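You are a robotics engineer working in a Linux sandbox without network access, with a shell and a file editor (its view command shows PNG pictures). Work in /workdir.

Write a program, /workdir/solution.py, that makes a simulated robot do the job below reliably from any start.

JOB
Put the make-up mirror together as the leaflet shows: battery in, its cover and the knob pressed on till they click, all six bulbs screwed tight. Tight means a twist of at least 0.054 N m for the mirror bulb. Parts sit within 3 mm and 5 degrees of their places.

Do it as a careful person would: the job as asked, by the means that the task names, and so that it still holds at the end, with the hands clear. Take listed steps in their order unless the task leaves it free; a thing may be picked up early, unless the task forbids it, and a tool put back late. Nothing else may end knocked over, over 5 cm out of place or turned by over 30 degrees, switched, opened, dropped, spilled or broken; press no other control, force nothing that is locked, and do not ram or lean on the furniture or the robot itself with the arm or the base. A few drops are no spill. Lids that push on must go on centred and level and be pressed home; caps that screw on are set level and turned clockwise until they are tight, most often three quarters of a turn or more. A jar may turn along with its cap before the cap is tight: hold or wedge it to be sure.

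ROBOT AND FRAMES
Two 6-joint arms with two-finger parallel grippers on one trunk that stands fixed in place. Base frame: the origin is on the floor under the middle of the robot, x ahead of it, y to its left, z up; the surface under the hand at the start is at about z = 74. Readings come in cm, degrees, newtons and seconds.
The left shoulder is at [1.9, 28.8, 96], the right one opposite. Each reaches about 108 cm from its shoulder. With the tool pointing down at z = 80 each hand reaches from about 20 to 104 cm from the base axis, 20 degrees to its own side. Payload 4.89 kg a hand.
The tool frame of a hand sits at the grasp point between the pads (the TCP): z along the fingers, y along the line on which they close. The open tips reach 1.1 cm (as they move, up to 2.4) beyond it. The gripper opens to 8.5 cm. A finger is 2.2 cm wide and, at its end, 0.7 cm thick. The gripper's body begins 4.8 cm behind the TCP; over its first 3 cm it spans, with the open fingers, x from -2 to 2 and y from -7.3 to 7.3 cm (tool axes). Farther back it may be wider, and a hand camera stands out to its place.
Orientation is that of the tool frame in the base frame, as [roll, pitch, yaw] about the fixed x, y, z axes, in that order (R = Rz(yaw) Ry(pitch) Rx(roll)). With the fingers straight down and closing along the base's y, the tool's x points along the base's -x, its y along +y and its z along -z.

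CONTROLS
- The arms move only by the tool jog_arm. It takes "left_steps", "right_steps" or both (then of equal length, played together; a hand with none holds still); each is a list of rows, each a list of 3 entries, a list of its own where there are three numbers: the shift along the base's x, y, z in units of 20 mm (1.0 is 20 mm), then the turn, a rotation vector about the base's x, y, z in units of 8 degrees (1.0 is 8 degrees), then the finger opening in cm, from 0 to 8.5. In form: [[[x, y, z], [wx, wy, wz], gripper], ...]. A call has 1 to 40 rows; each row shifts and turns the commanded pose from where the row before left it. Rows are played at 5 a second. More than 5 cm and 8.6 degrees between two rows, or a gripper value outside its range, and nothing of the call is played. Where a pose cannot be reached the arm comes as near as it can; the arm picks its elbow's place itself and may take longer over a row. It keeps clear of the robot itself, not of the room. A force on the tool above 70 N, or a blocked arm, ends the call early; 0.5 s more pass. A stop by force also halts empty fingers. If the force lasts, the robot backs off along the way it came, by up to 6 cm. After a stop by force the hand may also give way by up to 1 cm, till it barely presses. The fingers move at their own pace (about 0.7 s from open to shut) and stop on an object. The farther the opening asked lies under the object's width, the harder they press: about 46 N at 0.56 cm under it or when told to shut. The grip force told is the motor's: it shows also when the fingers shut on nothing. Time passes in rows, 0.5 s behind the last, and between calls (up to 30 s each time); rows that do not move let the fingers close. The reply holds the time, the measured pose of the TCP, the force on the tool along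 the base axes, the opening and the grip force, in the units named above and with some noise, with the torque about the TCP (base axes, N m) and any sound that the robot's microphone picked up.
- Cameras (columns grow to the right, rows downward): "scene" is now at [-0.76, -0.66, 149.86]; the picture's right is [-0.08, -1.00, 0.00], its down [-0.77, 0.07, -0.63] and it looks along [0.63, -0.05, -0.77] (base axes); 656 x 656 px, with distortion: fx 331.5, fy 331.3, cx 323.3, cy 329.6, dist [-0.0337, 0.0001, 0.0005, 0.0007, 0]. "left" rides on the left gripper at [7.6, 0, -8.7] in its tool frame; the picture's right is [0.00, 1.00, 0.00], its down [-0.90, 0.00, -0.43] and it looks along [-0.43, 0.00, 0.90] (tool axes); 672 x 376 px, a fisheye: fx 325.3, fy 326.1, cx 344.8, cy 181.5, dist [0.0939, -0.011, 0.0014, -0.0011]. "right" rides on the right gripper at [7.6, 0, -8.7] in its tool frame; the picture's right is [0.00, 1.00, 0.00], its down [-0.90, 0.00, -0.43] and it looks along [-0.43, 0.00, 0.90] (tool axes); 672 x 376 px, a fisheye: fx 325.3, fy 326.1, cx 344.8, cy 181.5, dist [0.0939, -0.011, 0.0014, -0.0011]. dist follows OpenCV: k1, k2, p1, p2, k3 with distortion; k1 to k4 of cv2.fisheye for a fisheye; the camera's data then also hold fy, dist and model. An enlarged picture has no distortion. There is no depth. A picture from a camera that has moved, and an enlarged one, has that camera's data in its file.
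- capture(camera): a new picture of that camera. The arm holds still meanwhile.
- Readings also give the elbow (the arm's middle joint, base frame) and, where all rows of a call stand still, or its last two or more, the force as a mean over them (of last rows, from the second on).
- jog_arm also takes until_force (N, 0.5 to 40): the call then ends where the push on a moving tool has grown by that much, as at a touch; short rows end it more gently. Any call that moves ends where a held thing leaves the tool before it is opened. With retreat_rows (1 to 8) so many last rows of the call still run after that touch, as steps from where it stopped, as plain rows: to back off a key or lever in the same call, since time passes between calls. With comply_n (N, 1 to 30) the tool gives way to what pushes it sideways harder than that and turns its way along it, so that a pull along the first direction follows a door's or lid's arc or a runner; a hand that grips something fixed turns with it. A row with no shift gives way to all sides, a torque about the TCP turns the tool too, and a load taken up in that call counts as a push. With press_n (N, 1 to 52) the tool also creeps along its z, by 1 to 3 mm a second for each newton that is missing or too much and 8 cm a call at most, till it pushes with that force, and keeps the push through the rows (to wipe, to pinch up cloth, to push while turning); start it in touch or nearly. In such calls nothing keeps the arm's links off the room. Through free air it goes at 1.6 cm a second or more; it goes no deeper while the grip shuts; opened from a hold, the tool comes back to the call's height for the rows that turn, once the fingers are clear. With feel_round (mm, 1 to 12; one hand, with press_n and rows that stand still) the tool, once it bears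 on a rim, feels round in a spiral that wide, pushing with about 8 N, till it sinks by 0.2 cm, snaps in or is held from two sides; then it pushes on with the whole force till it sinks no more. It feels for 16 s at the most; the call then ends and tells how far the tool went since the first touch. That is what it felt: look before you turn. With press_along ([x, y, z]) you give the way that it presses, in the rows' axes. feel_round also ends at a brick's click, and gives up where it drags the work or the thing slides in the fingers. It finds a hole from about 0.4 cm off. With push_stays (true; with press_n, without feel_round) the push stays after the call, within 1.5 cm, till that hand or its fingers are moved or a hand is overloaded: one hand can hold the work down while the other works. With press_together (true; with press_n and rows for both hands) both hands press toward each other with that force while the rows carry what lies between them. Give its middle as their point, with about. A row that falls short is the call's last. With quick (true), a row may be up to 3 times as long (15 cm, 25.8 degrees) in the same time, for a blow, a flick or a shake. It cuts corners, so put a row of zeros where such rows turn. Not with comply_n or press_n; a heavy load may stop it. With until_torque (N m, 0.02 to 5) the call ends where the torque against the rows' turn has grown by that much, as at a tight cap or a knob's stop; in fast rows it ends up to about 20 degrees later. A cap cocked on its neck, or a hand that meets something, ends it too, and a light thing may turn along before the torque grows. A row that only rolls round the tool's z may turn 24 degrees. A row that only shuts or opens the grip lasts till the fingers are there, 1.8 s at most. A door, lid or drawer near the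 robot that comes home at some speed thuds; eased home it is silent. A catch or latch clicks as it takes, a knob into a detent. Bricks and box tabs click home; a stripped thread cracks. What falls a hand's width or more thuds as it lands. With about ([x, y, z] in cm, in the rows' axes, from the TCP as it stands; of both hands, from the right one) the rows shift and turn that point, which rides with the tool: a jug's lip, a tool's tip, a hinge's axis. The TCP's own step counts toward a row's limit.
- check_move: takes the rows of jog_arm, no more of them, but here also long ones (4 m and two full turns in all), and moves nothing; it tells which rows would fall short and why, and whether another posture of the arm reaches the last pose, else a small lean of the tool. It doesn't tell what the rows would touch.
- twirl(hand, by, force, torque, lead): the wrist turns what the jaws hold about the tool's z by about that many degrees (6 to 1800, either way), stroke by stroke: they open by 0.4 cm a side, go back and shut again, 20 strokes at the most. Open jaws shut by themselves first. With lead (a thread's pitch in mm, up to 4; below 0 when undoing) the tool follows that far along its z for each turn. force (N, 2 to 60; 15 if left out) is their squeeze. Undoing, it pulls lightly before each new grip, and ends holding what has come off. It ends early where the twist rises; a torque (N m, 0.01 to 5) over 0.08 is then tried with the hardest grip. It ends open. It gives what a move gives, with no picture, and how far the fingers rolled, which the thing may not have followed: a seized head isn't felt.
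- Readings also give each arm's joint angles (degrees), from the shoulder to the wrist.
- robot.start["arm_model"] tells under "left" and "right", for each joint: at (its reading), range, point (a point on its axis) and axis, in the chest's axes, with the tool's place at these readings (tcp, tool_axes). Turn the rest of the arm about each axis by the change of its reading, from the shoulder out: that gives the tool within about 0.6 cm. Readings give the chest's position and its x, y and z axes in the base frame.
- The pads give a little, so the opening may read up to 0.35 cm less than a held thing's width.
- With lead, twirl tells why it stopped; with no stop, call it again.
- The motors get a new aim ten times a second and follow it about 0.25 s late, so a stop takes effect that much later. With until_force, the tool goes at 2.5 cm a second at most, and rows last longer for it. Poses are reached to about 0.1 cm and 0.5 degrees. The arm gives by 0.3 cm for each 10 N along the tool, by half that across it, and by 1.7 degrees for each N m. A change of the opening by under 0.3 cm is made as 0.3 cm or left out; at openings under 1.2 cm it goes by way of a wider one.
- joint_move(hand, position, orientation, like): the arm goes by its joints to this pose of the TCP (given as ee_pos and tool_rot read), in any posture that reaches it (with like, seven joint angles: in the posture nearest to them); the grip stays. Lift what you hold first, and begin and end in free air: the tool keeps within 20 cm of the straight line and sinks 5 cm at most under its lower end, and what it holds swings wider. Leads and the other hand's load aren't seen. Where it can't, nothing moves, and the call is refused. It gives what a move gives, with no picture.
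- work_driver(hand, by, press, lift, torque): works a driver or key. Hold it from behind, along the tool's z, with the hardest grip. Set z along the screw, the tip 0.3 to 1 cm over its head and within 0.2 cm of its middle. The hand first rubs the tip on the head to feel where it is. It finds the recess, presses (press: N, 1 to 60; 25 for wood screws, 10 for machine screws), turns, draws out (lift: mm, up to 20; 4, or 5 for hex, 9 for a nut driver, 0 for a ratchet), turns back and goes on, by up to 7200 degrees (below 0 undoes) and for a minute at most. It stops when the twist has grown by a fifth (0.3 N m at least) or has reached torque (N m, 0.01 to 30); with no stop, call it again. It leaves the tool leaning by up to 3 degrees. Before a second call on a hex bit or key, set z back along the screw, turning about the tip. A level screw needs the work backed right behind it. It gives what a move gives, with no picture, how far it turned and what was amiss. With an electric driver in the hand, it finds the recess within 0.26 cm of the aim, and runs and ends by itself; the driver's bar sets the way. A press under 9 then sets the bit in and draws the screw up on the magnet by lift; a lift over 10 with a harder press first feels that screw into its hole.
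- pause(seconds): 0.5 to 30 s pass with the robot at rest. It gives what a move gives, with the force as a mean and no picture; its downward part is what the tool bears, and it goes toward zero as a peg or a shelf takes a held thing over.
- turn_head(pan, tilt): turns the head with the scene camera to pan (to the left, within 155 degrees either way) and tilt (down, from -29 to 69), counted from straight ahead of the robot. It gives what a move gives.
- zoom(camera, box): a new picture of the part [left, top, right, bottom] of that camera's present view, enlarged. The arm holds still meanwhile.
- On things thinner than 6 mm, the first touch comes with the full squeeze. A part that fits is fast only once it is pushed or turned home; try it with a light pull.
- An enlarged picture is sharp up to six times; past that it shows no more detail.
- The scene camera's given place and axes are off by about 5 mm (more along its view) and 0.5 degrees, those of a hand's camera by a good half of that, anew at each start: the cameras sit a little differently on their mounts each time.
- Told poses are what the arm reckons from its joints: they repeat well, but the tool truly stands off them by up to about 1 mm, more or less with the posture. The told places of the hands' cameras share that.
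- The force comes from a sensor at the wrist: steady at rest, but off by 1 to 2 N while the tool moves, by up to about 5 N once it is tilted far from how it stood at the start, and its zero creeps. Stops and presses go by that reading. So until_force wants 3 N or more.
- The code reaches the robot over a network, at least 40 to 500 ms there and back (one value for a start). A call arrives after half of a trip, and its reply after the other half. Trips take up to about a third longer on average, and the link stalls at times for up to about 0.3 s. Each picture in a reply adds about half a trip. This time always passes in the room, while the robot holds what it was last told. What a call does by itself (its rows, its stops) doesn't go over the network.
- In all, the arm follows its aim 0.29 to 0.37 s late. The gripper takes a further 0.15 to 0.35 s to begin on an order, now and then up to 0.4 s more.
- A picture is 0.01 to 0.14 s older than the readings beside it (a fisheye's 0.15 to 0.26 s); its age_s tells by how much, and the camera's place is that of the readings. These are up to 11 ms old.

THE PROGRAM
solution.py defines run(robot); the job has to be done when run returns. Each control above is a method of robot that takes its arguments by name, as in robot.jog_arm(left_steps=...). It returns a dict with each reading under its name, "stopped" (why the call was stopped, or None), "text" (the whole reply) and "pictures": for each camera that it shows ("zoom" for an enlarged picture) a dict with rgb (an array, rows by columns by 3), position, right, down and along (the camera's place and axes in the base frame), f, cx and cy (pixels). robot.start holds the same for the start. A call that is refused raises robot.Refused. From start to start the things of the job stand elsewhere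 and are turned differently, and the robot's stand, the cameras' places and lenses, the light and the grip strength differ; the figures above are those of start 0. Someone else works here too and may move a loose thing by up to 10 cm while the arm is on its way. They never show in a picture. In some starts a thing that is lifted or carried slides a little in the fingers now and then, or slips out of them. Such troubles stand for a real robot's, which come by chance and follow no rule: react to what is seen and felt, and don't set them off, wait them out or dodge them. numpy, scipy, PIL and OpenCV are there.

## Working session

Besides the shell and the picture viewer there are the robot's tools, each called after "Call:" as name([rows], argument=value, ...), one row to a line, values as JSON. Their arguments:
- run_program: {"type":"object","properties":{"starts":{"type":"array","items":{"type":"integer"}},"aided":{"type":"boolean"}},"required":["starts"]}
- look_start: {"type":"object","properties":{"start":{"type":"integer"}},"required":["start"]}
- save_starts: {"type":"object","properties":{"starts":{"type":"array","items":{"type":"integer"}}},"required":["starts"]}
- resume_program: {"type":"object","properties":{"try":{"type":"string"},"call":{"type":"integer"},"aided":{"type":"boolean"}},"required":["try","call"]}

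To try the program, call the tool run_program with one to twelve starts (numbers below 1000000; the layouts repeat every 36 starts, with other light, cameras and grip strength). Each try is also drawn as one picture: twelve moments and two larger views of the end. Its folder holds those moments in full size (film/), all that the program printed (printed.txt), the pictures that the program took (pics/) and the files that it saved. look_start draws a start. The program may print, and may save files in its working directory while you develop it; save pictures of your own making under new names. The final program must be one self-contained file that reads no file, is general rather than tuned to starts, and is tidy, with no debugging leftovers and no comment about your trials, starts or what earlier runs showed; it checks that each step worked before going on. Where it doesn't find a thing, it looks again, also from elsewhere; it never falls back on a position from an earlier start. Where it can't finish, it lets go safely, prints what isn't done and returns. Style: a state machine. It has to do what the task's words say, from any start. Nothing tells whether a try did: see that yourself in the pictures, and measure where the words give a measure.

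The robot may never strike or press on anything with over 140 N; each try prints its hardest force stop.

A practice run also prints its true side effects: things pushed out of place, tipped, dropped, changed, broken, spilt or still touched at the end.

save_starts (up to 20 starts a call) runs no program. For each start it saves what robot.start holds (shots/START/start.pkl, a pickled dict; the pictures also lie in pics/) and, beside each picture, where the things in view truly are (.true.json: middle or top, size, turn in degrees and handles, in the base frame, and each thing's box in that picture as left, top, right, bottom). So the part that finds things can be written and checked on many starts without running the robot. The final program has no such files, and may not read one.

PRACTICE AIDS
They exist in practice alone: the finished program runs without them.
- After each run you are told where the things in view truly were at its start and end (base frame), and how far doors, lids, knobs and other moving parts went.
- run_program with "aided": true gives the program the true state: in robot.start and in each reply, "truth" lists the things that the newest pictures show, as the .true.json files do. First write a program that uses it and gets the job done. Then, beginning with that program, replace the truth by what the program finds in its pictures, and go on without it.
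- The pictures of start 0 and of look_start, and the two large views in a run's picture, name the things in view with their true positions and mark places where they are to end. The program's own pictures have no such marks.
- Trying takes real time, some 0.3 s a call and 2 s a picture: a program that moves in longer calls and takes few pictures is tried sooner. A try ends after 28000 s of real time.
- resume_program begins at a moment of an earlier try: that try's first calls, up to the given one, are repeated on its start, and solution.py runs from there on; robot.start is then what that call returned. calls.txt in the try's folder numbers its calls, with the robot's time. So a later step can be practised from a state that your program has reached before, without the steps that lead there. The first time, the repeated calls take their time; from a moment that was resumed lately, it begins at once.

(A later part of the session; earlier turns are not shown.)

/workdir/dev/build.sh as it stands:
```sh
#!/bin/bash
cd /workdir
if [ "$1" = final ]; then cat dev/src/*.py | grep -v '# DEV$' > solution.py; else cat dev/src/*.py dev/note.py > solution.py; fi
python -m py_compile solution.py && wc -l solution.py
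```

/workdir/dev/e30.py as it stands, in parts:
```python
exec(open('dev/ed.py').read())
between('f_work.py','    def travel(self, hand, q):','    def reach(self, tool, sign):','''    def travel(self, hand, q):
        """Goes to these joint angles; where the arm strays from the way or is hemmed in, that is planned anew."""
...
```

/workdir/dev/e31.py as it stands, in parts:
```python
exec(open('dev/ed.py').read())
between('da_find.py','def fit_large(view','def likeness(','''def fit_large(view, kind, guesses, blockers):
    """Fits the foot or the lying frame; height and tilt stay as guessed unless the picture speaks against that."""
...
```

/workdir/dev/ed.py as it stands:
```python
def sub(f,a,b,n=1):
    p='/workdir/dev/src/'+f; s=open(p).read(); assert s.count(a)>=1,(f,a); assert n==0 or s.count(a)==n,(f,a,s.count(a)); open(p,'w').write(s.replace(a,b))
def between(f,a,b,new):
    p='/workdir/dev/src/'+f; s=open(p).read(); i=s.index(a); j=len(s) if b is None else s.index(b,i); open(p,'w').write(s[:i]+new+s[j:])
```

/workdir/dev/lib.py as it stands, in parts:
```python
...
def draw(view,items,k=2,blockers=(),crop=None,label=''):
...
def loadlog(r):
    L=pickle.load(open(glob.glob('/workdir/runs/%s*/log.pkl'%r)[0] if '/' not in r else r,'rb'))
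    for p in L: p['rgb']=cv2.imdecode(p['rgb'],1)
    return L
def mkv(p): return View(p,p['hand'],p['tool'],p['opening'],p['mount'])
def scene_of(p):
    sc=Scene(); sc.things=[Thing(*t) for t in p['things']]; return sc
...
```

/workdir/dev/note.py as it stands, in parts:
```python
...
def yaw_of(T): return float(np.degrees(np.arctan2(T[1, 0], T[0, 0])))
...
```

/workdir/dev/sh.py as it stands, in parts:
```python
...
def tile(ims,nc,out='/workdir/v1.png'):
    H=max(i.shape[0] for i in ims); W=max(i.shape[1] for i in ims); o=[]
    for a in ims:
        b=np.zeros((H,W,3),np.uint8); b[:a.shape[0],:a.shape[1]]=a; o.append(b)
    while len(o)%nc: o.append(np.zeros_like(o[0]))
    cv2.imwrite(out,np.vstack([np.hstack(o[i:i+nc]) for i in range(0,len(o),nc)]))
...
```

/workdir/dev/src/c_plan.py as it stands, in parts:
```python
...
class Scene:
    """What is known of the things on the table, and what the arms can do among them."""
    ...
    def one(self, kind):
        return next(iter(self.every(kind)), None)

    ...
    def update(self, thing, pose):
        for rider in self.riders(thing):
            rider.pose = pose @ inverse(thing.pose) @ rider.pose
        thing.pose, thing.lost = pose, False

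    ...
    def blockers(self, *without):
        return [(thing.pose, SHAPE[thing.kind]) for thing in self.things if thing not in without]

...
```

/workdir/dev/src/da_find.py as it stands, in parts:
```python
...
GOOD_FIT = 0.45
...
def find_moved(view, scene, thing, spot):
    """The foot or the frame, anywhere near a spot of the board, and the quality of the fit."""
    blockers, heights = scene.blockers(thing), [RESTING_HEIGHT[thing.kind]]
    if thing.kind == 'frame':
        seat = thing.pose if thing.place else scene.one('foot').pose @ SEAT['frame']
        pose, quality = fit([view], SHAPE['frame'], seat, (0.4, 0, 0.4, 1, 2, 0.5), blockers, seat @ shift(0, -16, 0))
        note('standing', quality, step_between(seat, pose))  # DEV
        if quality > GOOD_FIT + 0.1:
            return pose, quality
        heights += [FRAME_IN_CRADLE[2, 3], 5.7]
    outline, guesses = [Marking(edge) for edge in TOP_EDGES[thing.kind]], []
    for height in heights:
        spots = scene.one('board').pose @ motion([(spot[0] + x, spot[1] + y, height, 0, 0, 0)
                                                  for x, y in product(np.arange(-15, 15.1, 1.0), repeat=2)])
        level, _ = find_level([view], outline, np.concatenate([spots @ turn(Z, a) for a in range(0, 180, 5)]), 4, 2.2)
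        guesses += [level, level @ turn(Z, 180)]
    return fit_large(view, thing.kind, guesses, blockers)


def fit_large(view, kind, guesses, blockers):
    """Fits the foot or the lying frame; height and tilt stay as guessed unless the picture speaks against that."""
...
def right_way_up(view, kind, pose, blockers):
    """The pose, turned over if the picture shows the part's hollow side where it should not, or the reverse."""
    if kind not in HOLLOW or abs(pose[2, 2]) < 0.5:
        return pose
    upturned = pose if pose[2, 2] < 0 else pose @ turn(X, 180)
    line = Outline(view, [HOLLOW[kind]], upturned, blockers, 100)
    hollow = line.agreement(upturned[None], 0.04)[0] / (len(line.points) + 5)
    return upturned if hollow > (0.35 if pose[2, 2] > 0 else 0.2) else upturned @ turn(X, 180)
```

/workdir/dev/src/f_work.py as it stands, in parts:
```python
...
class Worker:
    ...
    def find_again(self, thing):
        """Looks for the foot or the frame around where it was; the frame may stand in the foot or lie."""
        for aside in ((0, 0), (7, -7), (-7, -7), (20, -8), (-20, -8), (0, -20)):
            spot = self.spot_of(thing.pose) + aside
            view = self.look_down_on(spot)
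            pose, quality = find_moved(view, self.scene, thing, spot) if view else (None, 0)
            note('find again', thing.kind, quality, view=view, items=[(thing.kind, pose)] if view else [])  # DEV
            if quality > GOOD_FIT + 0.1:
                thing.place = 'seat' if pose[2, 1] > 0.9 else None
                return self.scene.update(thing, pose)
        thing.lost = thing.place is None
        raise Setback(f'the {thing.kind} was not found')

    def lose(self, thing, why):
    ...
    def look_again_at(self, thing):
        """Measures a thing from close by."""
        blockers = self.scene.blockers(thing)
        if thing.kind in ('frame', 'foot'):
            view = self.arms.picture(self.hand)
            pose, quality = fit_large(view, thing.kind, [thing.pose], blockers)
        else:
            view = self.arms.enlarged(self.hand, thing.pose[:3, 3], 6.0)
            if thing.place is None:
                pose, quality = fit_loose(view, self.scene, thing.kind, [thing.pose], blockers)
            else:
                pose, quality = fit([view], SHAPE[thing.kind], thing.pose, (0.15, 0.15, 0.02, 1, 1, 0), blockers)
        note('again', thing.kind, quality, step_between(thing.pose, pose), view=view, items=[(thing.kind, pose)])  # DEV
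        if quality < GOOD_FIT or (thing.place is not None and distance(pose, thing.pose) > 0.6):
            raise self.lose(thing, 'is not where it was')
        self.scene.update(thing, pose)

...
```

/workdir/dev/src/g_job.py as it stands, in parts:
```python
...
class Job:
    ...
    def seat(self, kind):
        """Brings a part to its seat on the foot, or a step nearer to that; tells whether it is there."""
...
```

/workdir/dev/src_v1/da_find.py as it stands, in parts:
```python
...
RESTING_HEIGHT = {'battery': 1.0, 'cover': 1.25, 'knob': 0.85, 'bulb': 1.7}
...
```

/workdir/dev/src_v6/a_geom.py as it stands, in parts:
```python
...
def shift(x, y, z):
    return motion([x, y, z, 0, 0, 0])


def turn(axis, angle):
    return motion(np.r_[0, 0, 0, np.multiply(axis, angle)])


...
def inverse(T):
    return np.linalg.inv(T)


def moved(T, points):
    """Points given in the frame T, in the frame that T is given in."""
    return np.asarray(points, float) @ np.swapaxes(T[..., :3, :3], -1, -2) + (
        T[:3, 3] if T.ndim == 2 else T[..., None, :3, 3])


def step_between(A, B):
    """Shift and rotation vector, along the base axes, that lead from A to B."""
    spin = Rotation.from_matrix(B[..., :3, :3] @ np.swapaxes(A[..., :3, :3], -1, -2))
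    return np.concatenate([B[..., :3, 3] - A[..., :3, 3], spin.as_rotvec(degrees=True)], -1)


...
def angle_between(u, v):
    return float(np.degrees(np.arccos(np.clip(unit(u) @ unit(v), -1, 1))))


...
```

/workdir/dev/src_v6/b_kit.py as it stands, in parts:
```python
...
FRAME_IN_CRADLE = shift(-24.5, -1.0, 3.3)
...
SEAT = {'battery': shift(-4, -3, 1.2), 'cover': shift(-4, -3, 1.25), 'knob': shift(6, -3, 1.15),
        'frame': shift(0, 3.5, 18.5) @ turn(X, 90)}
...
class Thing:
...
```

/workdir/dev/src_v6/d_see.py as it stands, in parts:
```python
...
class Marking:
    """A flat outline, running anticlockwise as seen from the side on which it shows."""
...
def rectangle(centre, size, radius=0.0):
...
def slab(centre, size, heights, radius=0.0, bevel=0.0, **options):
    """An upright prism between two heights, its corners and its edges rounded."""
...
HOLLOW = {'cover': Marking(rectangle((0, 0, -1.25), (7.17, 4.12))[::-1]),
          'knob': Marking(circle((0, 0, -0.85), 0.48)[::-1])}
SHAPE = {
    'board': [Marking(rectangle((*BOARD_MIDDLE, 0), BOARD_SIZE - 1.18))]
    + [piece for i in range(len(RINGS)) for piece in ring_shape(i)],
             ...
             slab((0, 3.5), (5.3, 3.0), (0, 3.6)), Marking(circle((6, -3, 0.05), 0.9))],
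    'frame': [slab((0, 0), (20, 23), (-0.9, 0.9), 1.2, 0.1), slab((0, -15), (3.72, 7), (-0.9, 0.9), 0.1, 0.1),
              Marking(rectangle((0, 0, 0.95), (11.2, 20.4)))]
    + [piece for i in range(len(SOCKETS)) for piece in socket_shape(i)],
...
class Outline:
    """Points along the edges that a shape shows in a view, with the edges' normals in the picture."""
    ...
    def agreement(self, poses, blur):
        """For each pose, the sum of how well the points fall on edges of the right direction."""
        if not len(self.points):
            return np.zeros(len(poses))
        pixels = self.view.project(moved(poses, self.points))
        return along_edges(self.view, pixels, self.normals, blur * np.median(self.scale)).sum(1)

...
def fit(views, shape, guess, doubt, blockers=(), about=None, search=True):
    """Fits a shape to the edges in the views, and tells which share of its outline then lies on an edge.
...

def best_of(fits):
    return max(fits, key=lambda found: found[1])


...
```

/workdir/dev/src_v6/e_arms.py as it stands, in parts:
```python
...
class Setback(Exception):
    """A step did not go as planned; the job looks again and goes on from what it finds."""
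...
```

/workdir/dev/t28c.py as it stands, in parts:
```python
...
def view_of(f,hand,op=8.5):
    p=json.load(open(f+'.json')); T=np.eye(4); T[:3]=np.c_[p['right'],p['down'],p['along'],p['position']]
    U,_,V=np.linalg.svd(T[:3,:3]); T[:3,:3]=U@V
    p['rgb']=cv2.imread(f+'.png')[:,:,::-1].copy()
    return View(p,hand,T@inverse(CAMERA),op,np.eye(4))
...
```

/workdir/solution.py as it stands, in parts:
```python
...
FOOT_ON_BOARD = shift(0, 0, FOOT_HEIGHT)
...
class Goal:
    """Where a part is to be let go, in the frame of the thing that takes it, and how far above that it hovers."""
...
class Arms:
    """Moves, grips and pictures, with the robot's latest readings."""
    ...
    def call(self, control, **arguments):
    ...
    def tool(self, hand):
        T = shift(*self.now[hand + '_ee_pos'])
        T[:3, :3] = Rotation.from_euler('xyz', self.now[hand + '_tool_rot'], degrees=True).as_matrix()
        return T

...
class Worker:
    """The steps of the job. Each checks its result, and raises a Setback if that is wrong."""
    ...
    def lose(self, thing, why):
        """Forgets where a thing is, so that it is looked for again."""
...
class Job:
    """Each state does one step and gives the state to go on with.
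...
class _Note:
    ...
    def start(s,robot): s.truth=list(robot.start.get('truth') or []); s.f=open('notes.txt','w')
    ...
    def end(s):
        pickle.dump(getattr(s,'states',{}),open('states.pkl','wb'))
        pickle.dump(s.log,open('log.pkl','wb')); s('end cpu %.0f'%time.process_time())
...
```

View /workdir/v1.png

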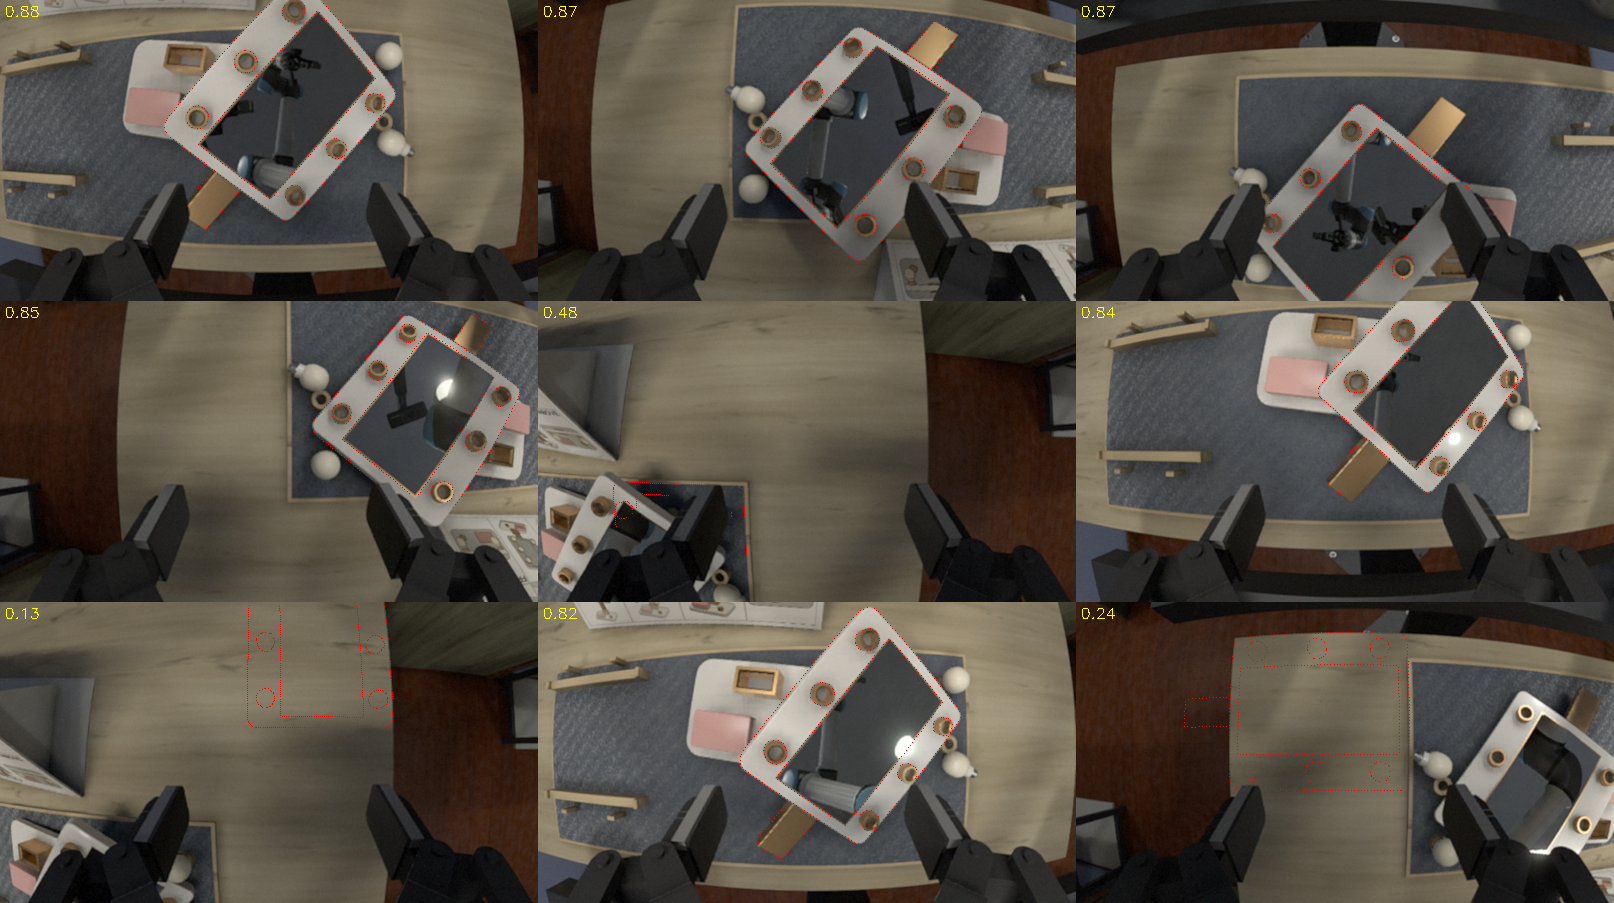

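```bash
cd /workdir && cat > dev/e32.py <<'E'
exec(open('dev/ed.py').read())
sub('da_find.py','''    return fit_large(view, thing.kind, guesses, blockers)

''','''    pose, quality = fit_large(view, thing.kind, guesses, blockers)
    if thing.kind == 'frame':       # only the stem tells which way round it lies
        pose, stem = best_of((T, showing(view, STEM, T, blockers)) for T in (pose, pose @ turn(Z, 180)))
        note('stem', stem)  # DEV
        quality *= stem > 0.25
    return pose, quality

''')
sub('da_find.py','''    line = Outline(view, [HOLLOW[kind]], upturned, blockers, 100)
    hollow = line.agreement(upturned[None], 0.04)[0] / (len(line.points) + 5)
''','''    hollow = showing(view, HOLLOW[kind], upturned, blockers)
''')
sub('d_see.py','''def best_of(fits):''','''def showing(view, piece, pose, blockers):
    """Which share of the outline of one piece of a shape lies on edges of the view."""
    line = Outline(view, [piece], pose, blockers, 100)
    return line.agreement(pose[None], 0.04)[0] / (len(line.points) + 5)


def best_of(fits):''')
sub('d_see.py','''    'frame': [slab((0, 0), (20, 23), (-0.9, 0.9), 1.2, 0.1), slab((0, -15), (3.72, 7), (-0.9, 0.9), 0.1, 0.1),
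              Marking(rectangle((0, 0, 0.95), (11.2, 20.4)))]''','''    'frame': [slab((0, 0), (20, 23), (-0.9, 0.9), 1.2, 0.1), STEM, Marking(rectangle((0, 0, 0.95), (11.2, 20.4)))]''')
sub('d_see.py','''SHAPE = {
''','''STEM = slab((0, -15), (3.72, 7), (-0.9, 0.9), 0.1, 0.1)
SHAPE = {
''')
E
python dev/e32.py; cat > dev/t28d.py <<'E'
__name__='x'
exec(open('/workdir/dev/t28c.py').read())
class N:
    def __call__(s,*a,**k): print('   ',[np.round(x,2) if not isinstance(x,str) else x for x in a])
note=N()
sc=Scene(); board=shift(44.5,18,74.8)@turn(Z,-90); foot=shift(47.6,16.2,76.4)@turn(Z,-87)
sc.things=[Thing('board',board),Thing('foot',foot),Thing('frame',foot@SEAT['frame'],'seat'),Thing('cover',foot@SEAT['cover'],'seat'),Thing('knob',foot@SEAT['knob'],'seat')]
def go(v,sc,tag):
    g=v.eye+v.camera[:3,2]*(74.8-v.eye[2])/v.camera[2,2]; spot=sc.one('board').pose; spot=moved(inverse(spot),g)[:2]
    pose,q=find_moved(v,sc,sc.one('frame'),spot); print(tag,spot,'%.2f'%q,pose[:3,3],'%.0f %.0f'%(yaw_of(pose),angle_between(pose[:3,2],Z)))
for n in (335,383,391,395,400,463): go(view_of(f'runs/030_start28/pics/{n}_left','left'),sc,n)
# views from above with the frame standing or lying, from earlier logs
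for r in sorted(glob.glob('runs/029_*'))[:12]+['runs/027_start91','runs/023_start45']:
    L=loadlog(os.path.basename(r)); k=0
    for i,p in enumerate(L):
        if p['tag'].startswith(('survey','find again frame')):
            s=scene_of(p); fr=s.one('frame')
            if (fr.place=='seat' or 'frame' in p['tag'][:18]) and k<1:
                k+=1; print('believed',fr.pose[:3,3],fr.place); go(mkv(p),s,(r[-11:],i))
E
python dev/t28d.py
```

```text
    ['standing', np.float64(0.14), array([ 0.41, -0.41, -0.  ,  0.2 ,  0.24, -0.93])]
    ['stem', np.float64(0.33)]
335 [-23.82   6.28] 0.82 [44.59 42.7  79.19] -91 2
    ['standing', np.float64(0.1), array([-0.17,  0.09, -0.  ,  0.07, -0.76,  1.71])]
    ['stem', np.float64(0.6)]
383 [15.65 -4.99] 0.88 [44.13  0.61 79.77] -130 21
    ['standing', np.float64(0.16), array([ 0.21, -0.38, -0.  ,  0.16,  0.72,  4.01])]
    ['stem', np.float64(0.67)]
391 [22.97  0.81] 0.87 [43.54  0.57 79.79] -130 20
    ['standing', np.float64(-0.0), array([-0.,  0.,  0.,  0., -0.,  0.])]
    ['stem', np.float64(0.73)]
395 [ 17.97 -10.05] 0.87 [43.58  0.61 79.78] -131 20
    ['standing', np.float64(0.18), array([-0.14, -0.13, -0.  ,  0.07, -0.16, -2.89])]
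    ['stem', np.float64(0.61)]
400 [36.53  3.92] 0.85 [43.48  0.52 79.82] -130 20
    ['standing', np.float64(0.54), array([ 1.25,  0.01, -0.  ,  0.08,  0.55, -2.79])]
    ['stem', np.float64(0.81)]
463 [ 6.84 -8.78] 0.84 [44.17  0.58 79.71] -131 20
believed [99.16 14.15 87.9 ] None
    ['standing', np.float64(0.09), array([ 0.57, -0.25, -0.  , -0.19, -0.33, -2.09])]
    ['stem', np.float64(0.65)]
('027_start91', 63) [-22.04  -2.39] 0.78 [99.69 16.85 78.1 ] -135 0
believed [54.41 42.35 85.71] None
    ['standing', np.float64(0.08), array([ 0.34,  0.19, -0.  , -0.2 ,  0.37,  0.59])]
    ['stem', np.float64(0.63)]
('023_start45', 58) [-24.32  -3.35] 0.80 [53.32 42.51 78.1 ] -90 0
```

```bash
cd /workdir && cat > dev/t28e.py <<'E'
__name__='x'
exec(open('/workdir/dev/t28c.py').read())
ims=[]
for r in sorted(glob.glob('runs/028_*'))+sorted(glob.glob('runs/018_*')):
    try: L=loadlog(r+'/log.pkl')
    except Exception: continue
    k=0
    for i,p in enumerate(L):
        if p['tag'].startswith('survey'):
            s=scene_of(p); fr=s.one('frame')
            if fr.place=='seat' and k<2:
                k+=1; v=mkv(p); seat=fr.pose; bl=s.blockers(fr)
                pose,q=fit([v],SHAPE['frame'],seat,(0.4,0,0.4,1,2,0.5),bl,seat@shift(0,-16,0))
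                print(r[-11:],i,'%.2f'%q,len(Outline(v,SHAPE['frame'],pose,bl,400).points),step_between(seat,pose),moved(inverse(seat),v.eye))
                if len(ims)<9: ims.append(draw(v,[(SHAPE['frame'],pose)],.8,label='%.2f'%q))
tile(ims,3)
E
python dev/t28e.py
```

```text
028_start80 62 0.64 281 [ 0.06  0.03 -0.   -0.02 -0.32  0.25] [ 7.52 16.24 10.63]
028_start80 65 0.58 284 [ 0.09  0.03 -0.    0.13  0.11  0.35] [11.4  16.18  5.84]
028_start81 84 0.65 300 [ 0.12  0.05 -0.   -0.05  0.02 -0.08] [ 5.77 15.83  9.02]
018_start19 102 0.67 240 [-0.19  0.43 -0.01 -0.04 -0.01  2.97] [19.27 16.3  -0.02]
018_start19 104 0.66 239 [-0.04  0.17 -0.    0.09 -0.06  1.11] [19.3  16.27 -0.01]
/018_start2 131 0.08 126 [ 0.26  0.69 -0.01  0.04  0.18  0.34] [ 6.47 16.69 12.75]
/018_start2 134 0.08 257 [-0.45  0.17 -0.04 -0.06 -0.26 -1.18] [ 7.44 18.26  2.66]
/018_start5 99 0.70 172 [ 0.05  0.05 -0.    0.36 -0.35  0.03] [  9.17  15.36 -12.11]
/018_start5 101 0.71 171 [ 0.01  0.06 -0.    0.43 -0.33 -0.06] [  9.12  15.29 -12.57]
```

View /workdir/v1.png

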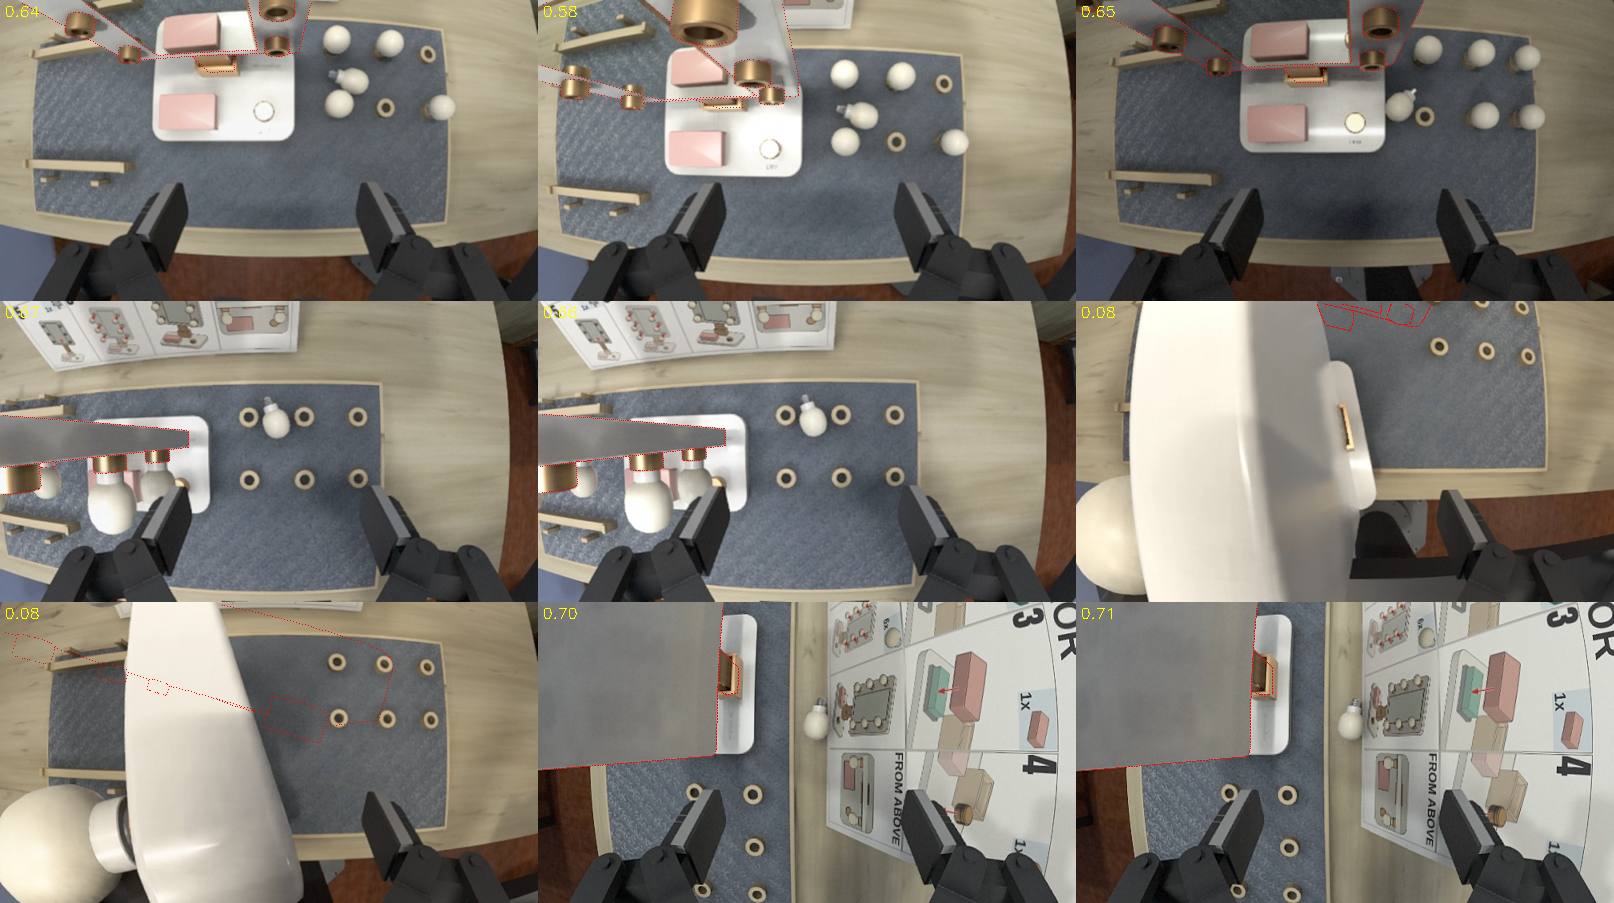

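```bash
cd /workdir && cat > dev/e33.py <<'E'
exec(open('dev/ed.py').read())
sub('da_find.py','''        note('standing', quality, step_between(seat, pose))  # DEV
        if quality > GOOD_FIT + 0.1:
            return pose, quality
''','''        note('standing', quality, showing(view, BODY, pose, blockers), step_between(seat, pose))  # DEV
        if min(quality, showing(view, BODY, pose, blockers)) > GOOD_FIT:
            return pose, 1.0
''')
sub('d_see.py','''    'frame': [slab((0, 0), (20, 23), (-0.9, 0.9), 1.2, 0.1), STEM, Marking''','''    'frame': [BODY, STEM, Marking''')
sub('d_see.py','''STEM = slab((0, -15), (3.72, 7), (-0.9, 0.9), 0.1, 0.1)
''','''BODY, STEM = slab((0, 0), (20, 23), (-0.9, 0.9), 1.2, 0.1), slab((0, -15), (3.72, 7), (-0.9, 0.9), 0.1, 0.1)
''')
sub('f_work.py','''        thing.lost = thing.place is None
        raise Setback(f'the {thing.kind} was not found')
''','''        if thing.place is None:
            raise Setback(f'the {thing.kind} was not found')
        thing.lost = False
        self.find_again(self.scene.one('foot'))     # the whole mirror may have been moved
''')
E
python dev/e33.py
python - <<'E'
exec(open('/workdir/dev/ed.py').read())
# split the standing check from the search for a lying thing
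between('da_find.py','def find_moved(view','    outline, guesses = [Marking(edge)','''def find_standing(view, scene):
    """The pose of the frame if the view shows it standing in the foot, else None."""
    frame = scene.one('frame')
    seat, blockers = frame.pose if frame.place else scene.one('foot').pose @ SEAT['frame'], scene.blockers(frame)
    pose, quality = fit([view], SHAPE['frame'], seat, (0.4, 0, 0.4, 1, 2, 0.5), blockers, seat @ shift(0, -16, 0))
    note('standing', quality, showing(view, BODY, pose, blockers), step_between(seat, pose), view=view, items=[('frame', pose)])  # DEV
    return pose if min(quality, showing(view, BODY, pose, blockers)) > GOOD_FIT else None


def find_moved(view, scene, thing, spot):
    """The foot or the lying frame, anywhere near a spot of the board, and the quality of the fit."""
    heights = [RESTING_HEIGHT[thing.kind]] + [FRAME_IN_CRADLE[2, 3], 5.7] * (thing.kind == 'frame')
    blockers = scene.blockers(thing)
''')
between('f_work.py','''            pose, quality = find_moved(view, self.scene, thing, spot) if view''','''        if thing.place is None:
            raise Setback(f'the {thing.kind} was not found')''','''            if view is None:
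                continue
            if thing.kind == 'frame' and (pose := find_standing(view, self.scene)) is not None:
                thing.place = 'seat'
                return self.scene.update(thing, pose)
            pose, quality = find_moved(view, self.scene, thing, spot)
            note('find again', thing.kind, quality, view=view, items=[(thing.kind, pose)])  # DEV
            if quality > GOOD_FIT + 0.1:
                thing.place = None
                return self.scene.update(thing, pose)
''')
E
sed -n '/^def find_standing/,/^def likeness/p' dev/src/da_find.py; sed -n '/def find_again/,/def lose/p' dev/src/f_work.py; cat dev/x7.py
```

```text
def find_standing(view, scene):
    """The pose of the frame if the view shows it standing in the foot, else None."""
    frame = scene.one('frame')
    seat, blockers = frame.pose if frame.place else scene.one('foot').pose @ SEAT['frame'], scene.blockers(frame)
    pose, quality = fit([view], SHAPE['frame'], seat, (0.4, 0, 0.4, 1, 2, 0.5), blockers, seat @ shift(0, -16, 0))
    note('standing', quality, showing(view, BODY, pose, blockers), step_between(seat, pose), view=view, items=[('frame', pose)])  # DEV
    return pose if min(quality, showing(view, BODY, pose, blockers)) > GOOD_FIT else None


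def find_moved(view, scene, thing, spot):
    """The foot or the lying frame, anywhere near a spot of the board, and the quality of the fit."""
    heights = [RESTING_HEIGHT[thing.kind]] + [FRAME_IN_CRADLE[2, 3], 5.7] * (thing.kind == 'frame')
    blockers = scene.blockers(thing)
    outline, guesses = [Marking(edge) for edge in TOP_EDGES[thing.kind]], []
    for height in heights:
        spots = scene.one('board').pose @ motion([(spot[0] + x, spot[1] + y, height, 0, 0, 0)
                                                  for x, y in product(np.arange(-15, 15.1, 1.0), repeat=2)])
        level, _ = find_level([view], outline, np.concatenate([spots @ turn(Z, a) for a in range(0, 180, 5)]), 4, 2.2)
        guesses += [level, level @ turn(Z, 180)]
    pose, quality = fit_large(view, thing.kind, guesses, blockers)
    if thing.kind == 'frame':       # only the stem tells which way round it lies
        pose, stem = best_of((T, showing(view, STEM, T, blockers)) for T in (pose, pose @ turn(Z, 180)))
        note('stem', stem)  # DEV
        quality *= stem > 0.25
    return pose, quality


def fit_large(view, kind, guesses, blockers):
    """Fits the foot or the lying frame; height and tilt stay as guessed unless the picture speaks against that."""
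    level, tilted = (best_of(fit([view], SHAPE[kind], guess, doubt, blockers) for guess in guesses)
                     for doubt in ((0.5, 0.5, 0, 0, 0, 1.5), (0.6, 0.6, 0.6, 3, 3, 2)))
    if tilted[1] < level[1] + 0.04 and level[1] > GOOD_FIT + 0.1:
        return level
    for doubt in ((0.8, 0.8, 1.2, 7, 7, 2), (0.4, 0.4, 0.5, 2, 2, 1)):
        tilted = best_of([tilted, fit([view], SHAPE[kind], tilted[0], doubt, blockers)])
    return tilted if tilted[1] > level[1] + 0.04 else level


def likeness(view, kind, points):
    def find_again(self, thing):
        """Looks for the foot or the frame around where it was; the frame may stand in the foot or lie."""
        for aside in ((0, 0), (7, -7), (-7, -7), (20, -8), (-20, -8), (0, -20)):
            spot = self.spot_of(thing.pose) + aside
            view = self.look_down_on(spot)
            if view is None:
                continue
            if thing.kind == 'frame' and (pose := find_standing(view, self.scene)) is not None:
                thing.place = 'seat'
                return self.scene.update(thing, pose)
            pose, quality = find_moved(view, self.scene, thing, spot)
            note('find again', thing.kind, quality, view=view, items=[(thing.kind, pose)])  # DEV
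            if quality > GOOD_FIT + 0.1:
                thing.place = None
                return self.scene.update(thing, pose)
        if thing.place is None:
            raise Setback(f'the {thing.kind} was not found')
        thing.lost = False
        self.find_again(self.scene.one('foot'))     # the whole mirror may have been moved

    def lose(self, thing, why):

# stress test: drop battery, cover and knob on purpose
_look = Worker.look_at_goal; _dropped = []
def _drop(w, tag):
    _dropped.append(tag); note('DROP', tag); print('DROP', tag)
    r = np.random.default_rng(int(abs(w.arms.robot.start['left_ee_pos'][0]) * 100) + len(_dropped))
    w.arms.play(w.hand, (*r.normal(0, r.choice([1.0, 1.5, 3]), 2).clip(-3, 3), r.uniform(0, 1.5), 0, 0, 0), 1)
    w.arms.grip(w.hand, opening_for(w.width) + 0.5); w.check_hold()
def look(w, goal):
    k = w.held.kind
    if k in SIZE and _dropped.count(k) < (1 if k == 'battery' else 2) and goal.place: _drop(w, k)
    _look(w, goal)
Worker.look_at_goal = look
MOST_SETBACKS = 18; MOST_MOVES = 24
def _end(s): return None
Job.stand_bulbs = _end
```

```bash
cd /workdir && cat > dev/x8.py <<'E'

# stress test: early slips of foot, frame and bulbs; high release of the frame
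_play = Arms.play; _follow = Arms.follow; _dropped = []; _st = {}
def follow(a, hand, route, pace=1.0):
    w = note.worker
    k = w.held.kind if w.held and hand == w.hand else None
    if k == 'bulb' and w.scene.one('frame').place: k = 'bulb2'
    _st['tag'] = k if k in ('foot', 'frame', 'bulb', 'bulb2') and _dropped.count(k) < (2 if k == 'frame' else 1) else None
    try: return _follow(a, hand, route, pace)
    finally: _st['tag'] = None
def play(a, hand, steps, rest=0, **o):
    tag = _st.get('tag')
    if not tag: return _play(a, hand, steps, rest, **o)
    _st['tag'] = None; _dropped.append(tag); w = note.worker
    r = np.random.default_rng(int(abs(a.robot.start['left_ee_pos'][0]) * 100) + len(_dropped))
    n = int(r.integers(5, 9)); steps = np.reshape(steps, (-1, 6))[:n]
    rows = [[(s[:3] / 2).tolist(), (s[3:] / 8).tolist(), a.jaws[hand] if i < len(steps) - 2 else w.width + 0.7] for i, s in enumerate(steps)]
    a.call('jog_arm', **{hand + '_steps': rows + [[[0, 0, 0], [0, 0, 0], w.width + 0.7]] * 4})
    note('DROP', tag, a.tool(hand) @ w.hold); print('DROP', tag, 'from z %.1f' % (a.tool(hand) @ w.hold)[2, 3])
    _play(a, hand, [], 4)
    return 'forced slip'
Arms.follow = follow; Arms.play = play
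_check = Worker.check_place
def check(w, thing):
    _check(w, thing)
    if thing.kind == 'frame' and 'lose' not in _dropped:
        _dropped.append('lose'); raise w.lose(thing, 'is doubted on purpose')
Worker.check_place = check
_better = Scene.better_foot_place
def better(s):
    g = _better(s)
    return g if g or 'foot' in _dropped else Goal(s.one('board'), FOOT_ON_BOARD @ shift(0, 2, 0))
Scene.better_foot_place = better
MOST_SETBACKS = 16
_open = Job.open_sockets
def run(robot):
    global FRAME_DROPS
    note.start(robot); job = Job(robot); note.worker = job.worker
    k = int(abs(robot.start['left_ee_pos'][0]) * 100)
    FRAME_DROPS = [(0.9, 1.5), (1.5,)][k % 2]
    Job.open_sockets = lambda s: [i for i in _open(s) if i == k % 6]
    try: return job.run()
    finally: note.end()
E
dev/build.sh && cat dev/x8.py >> solution.py && python -m py_compile solution.py
```

```text
2401 solution.py
```

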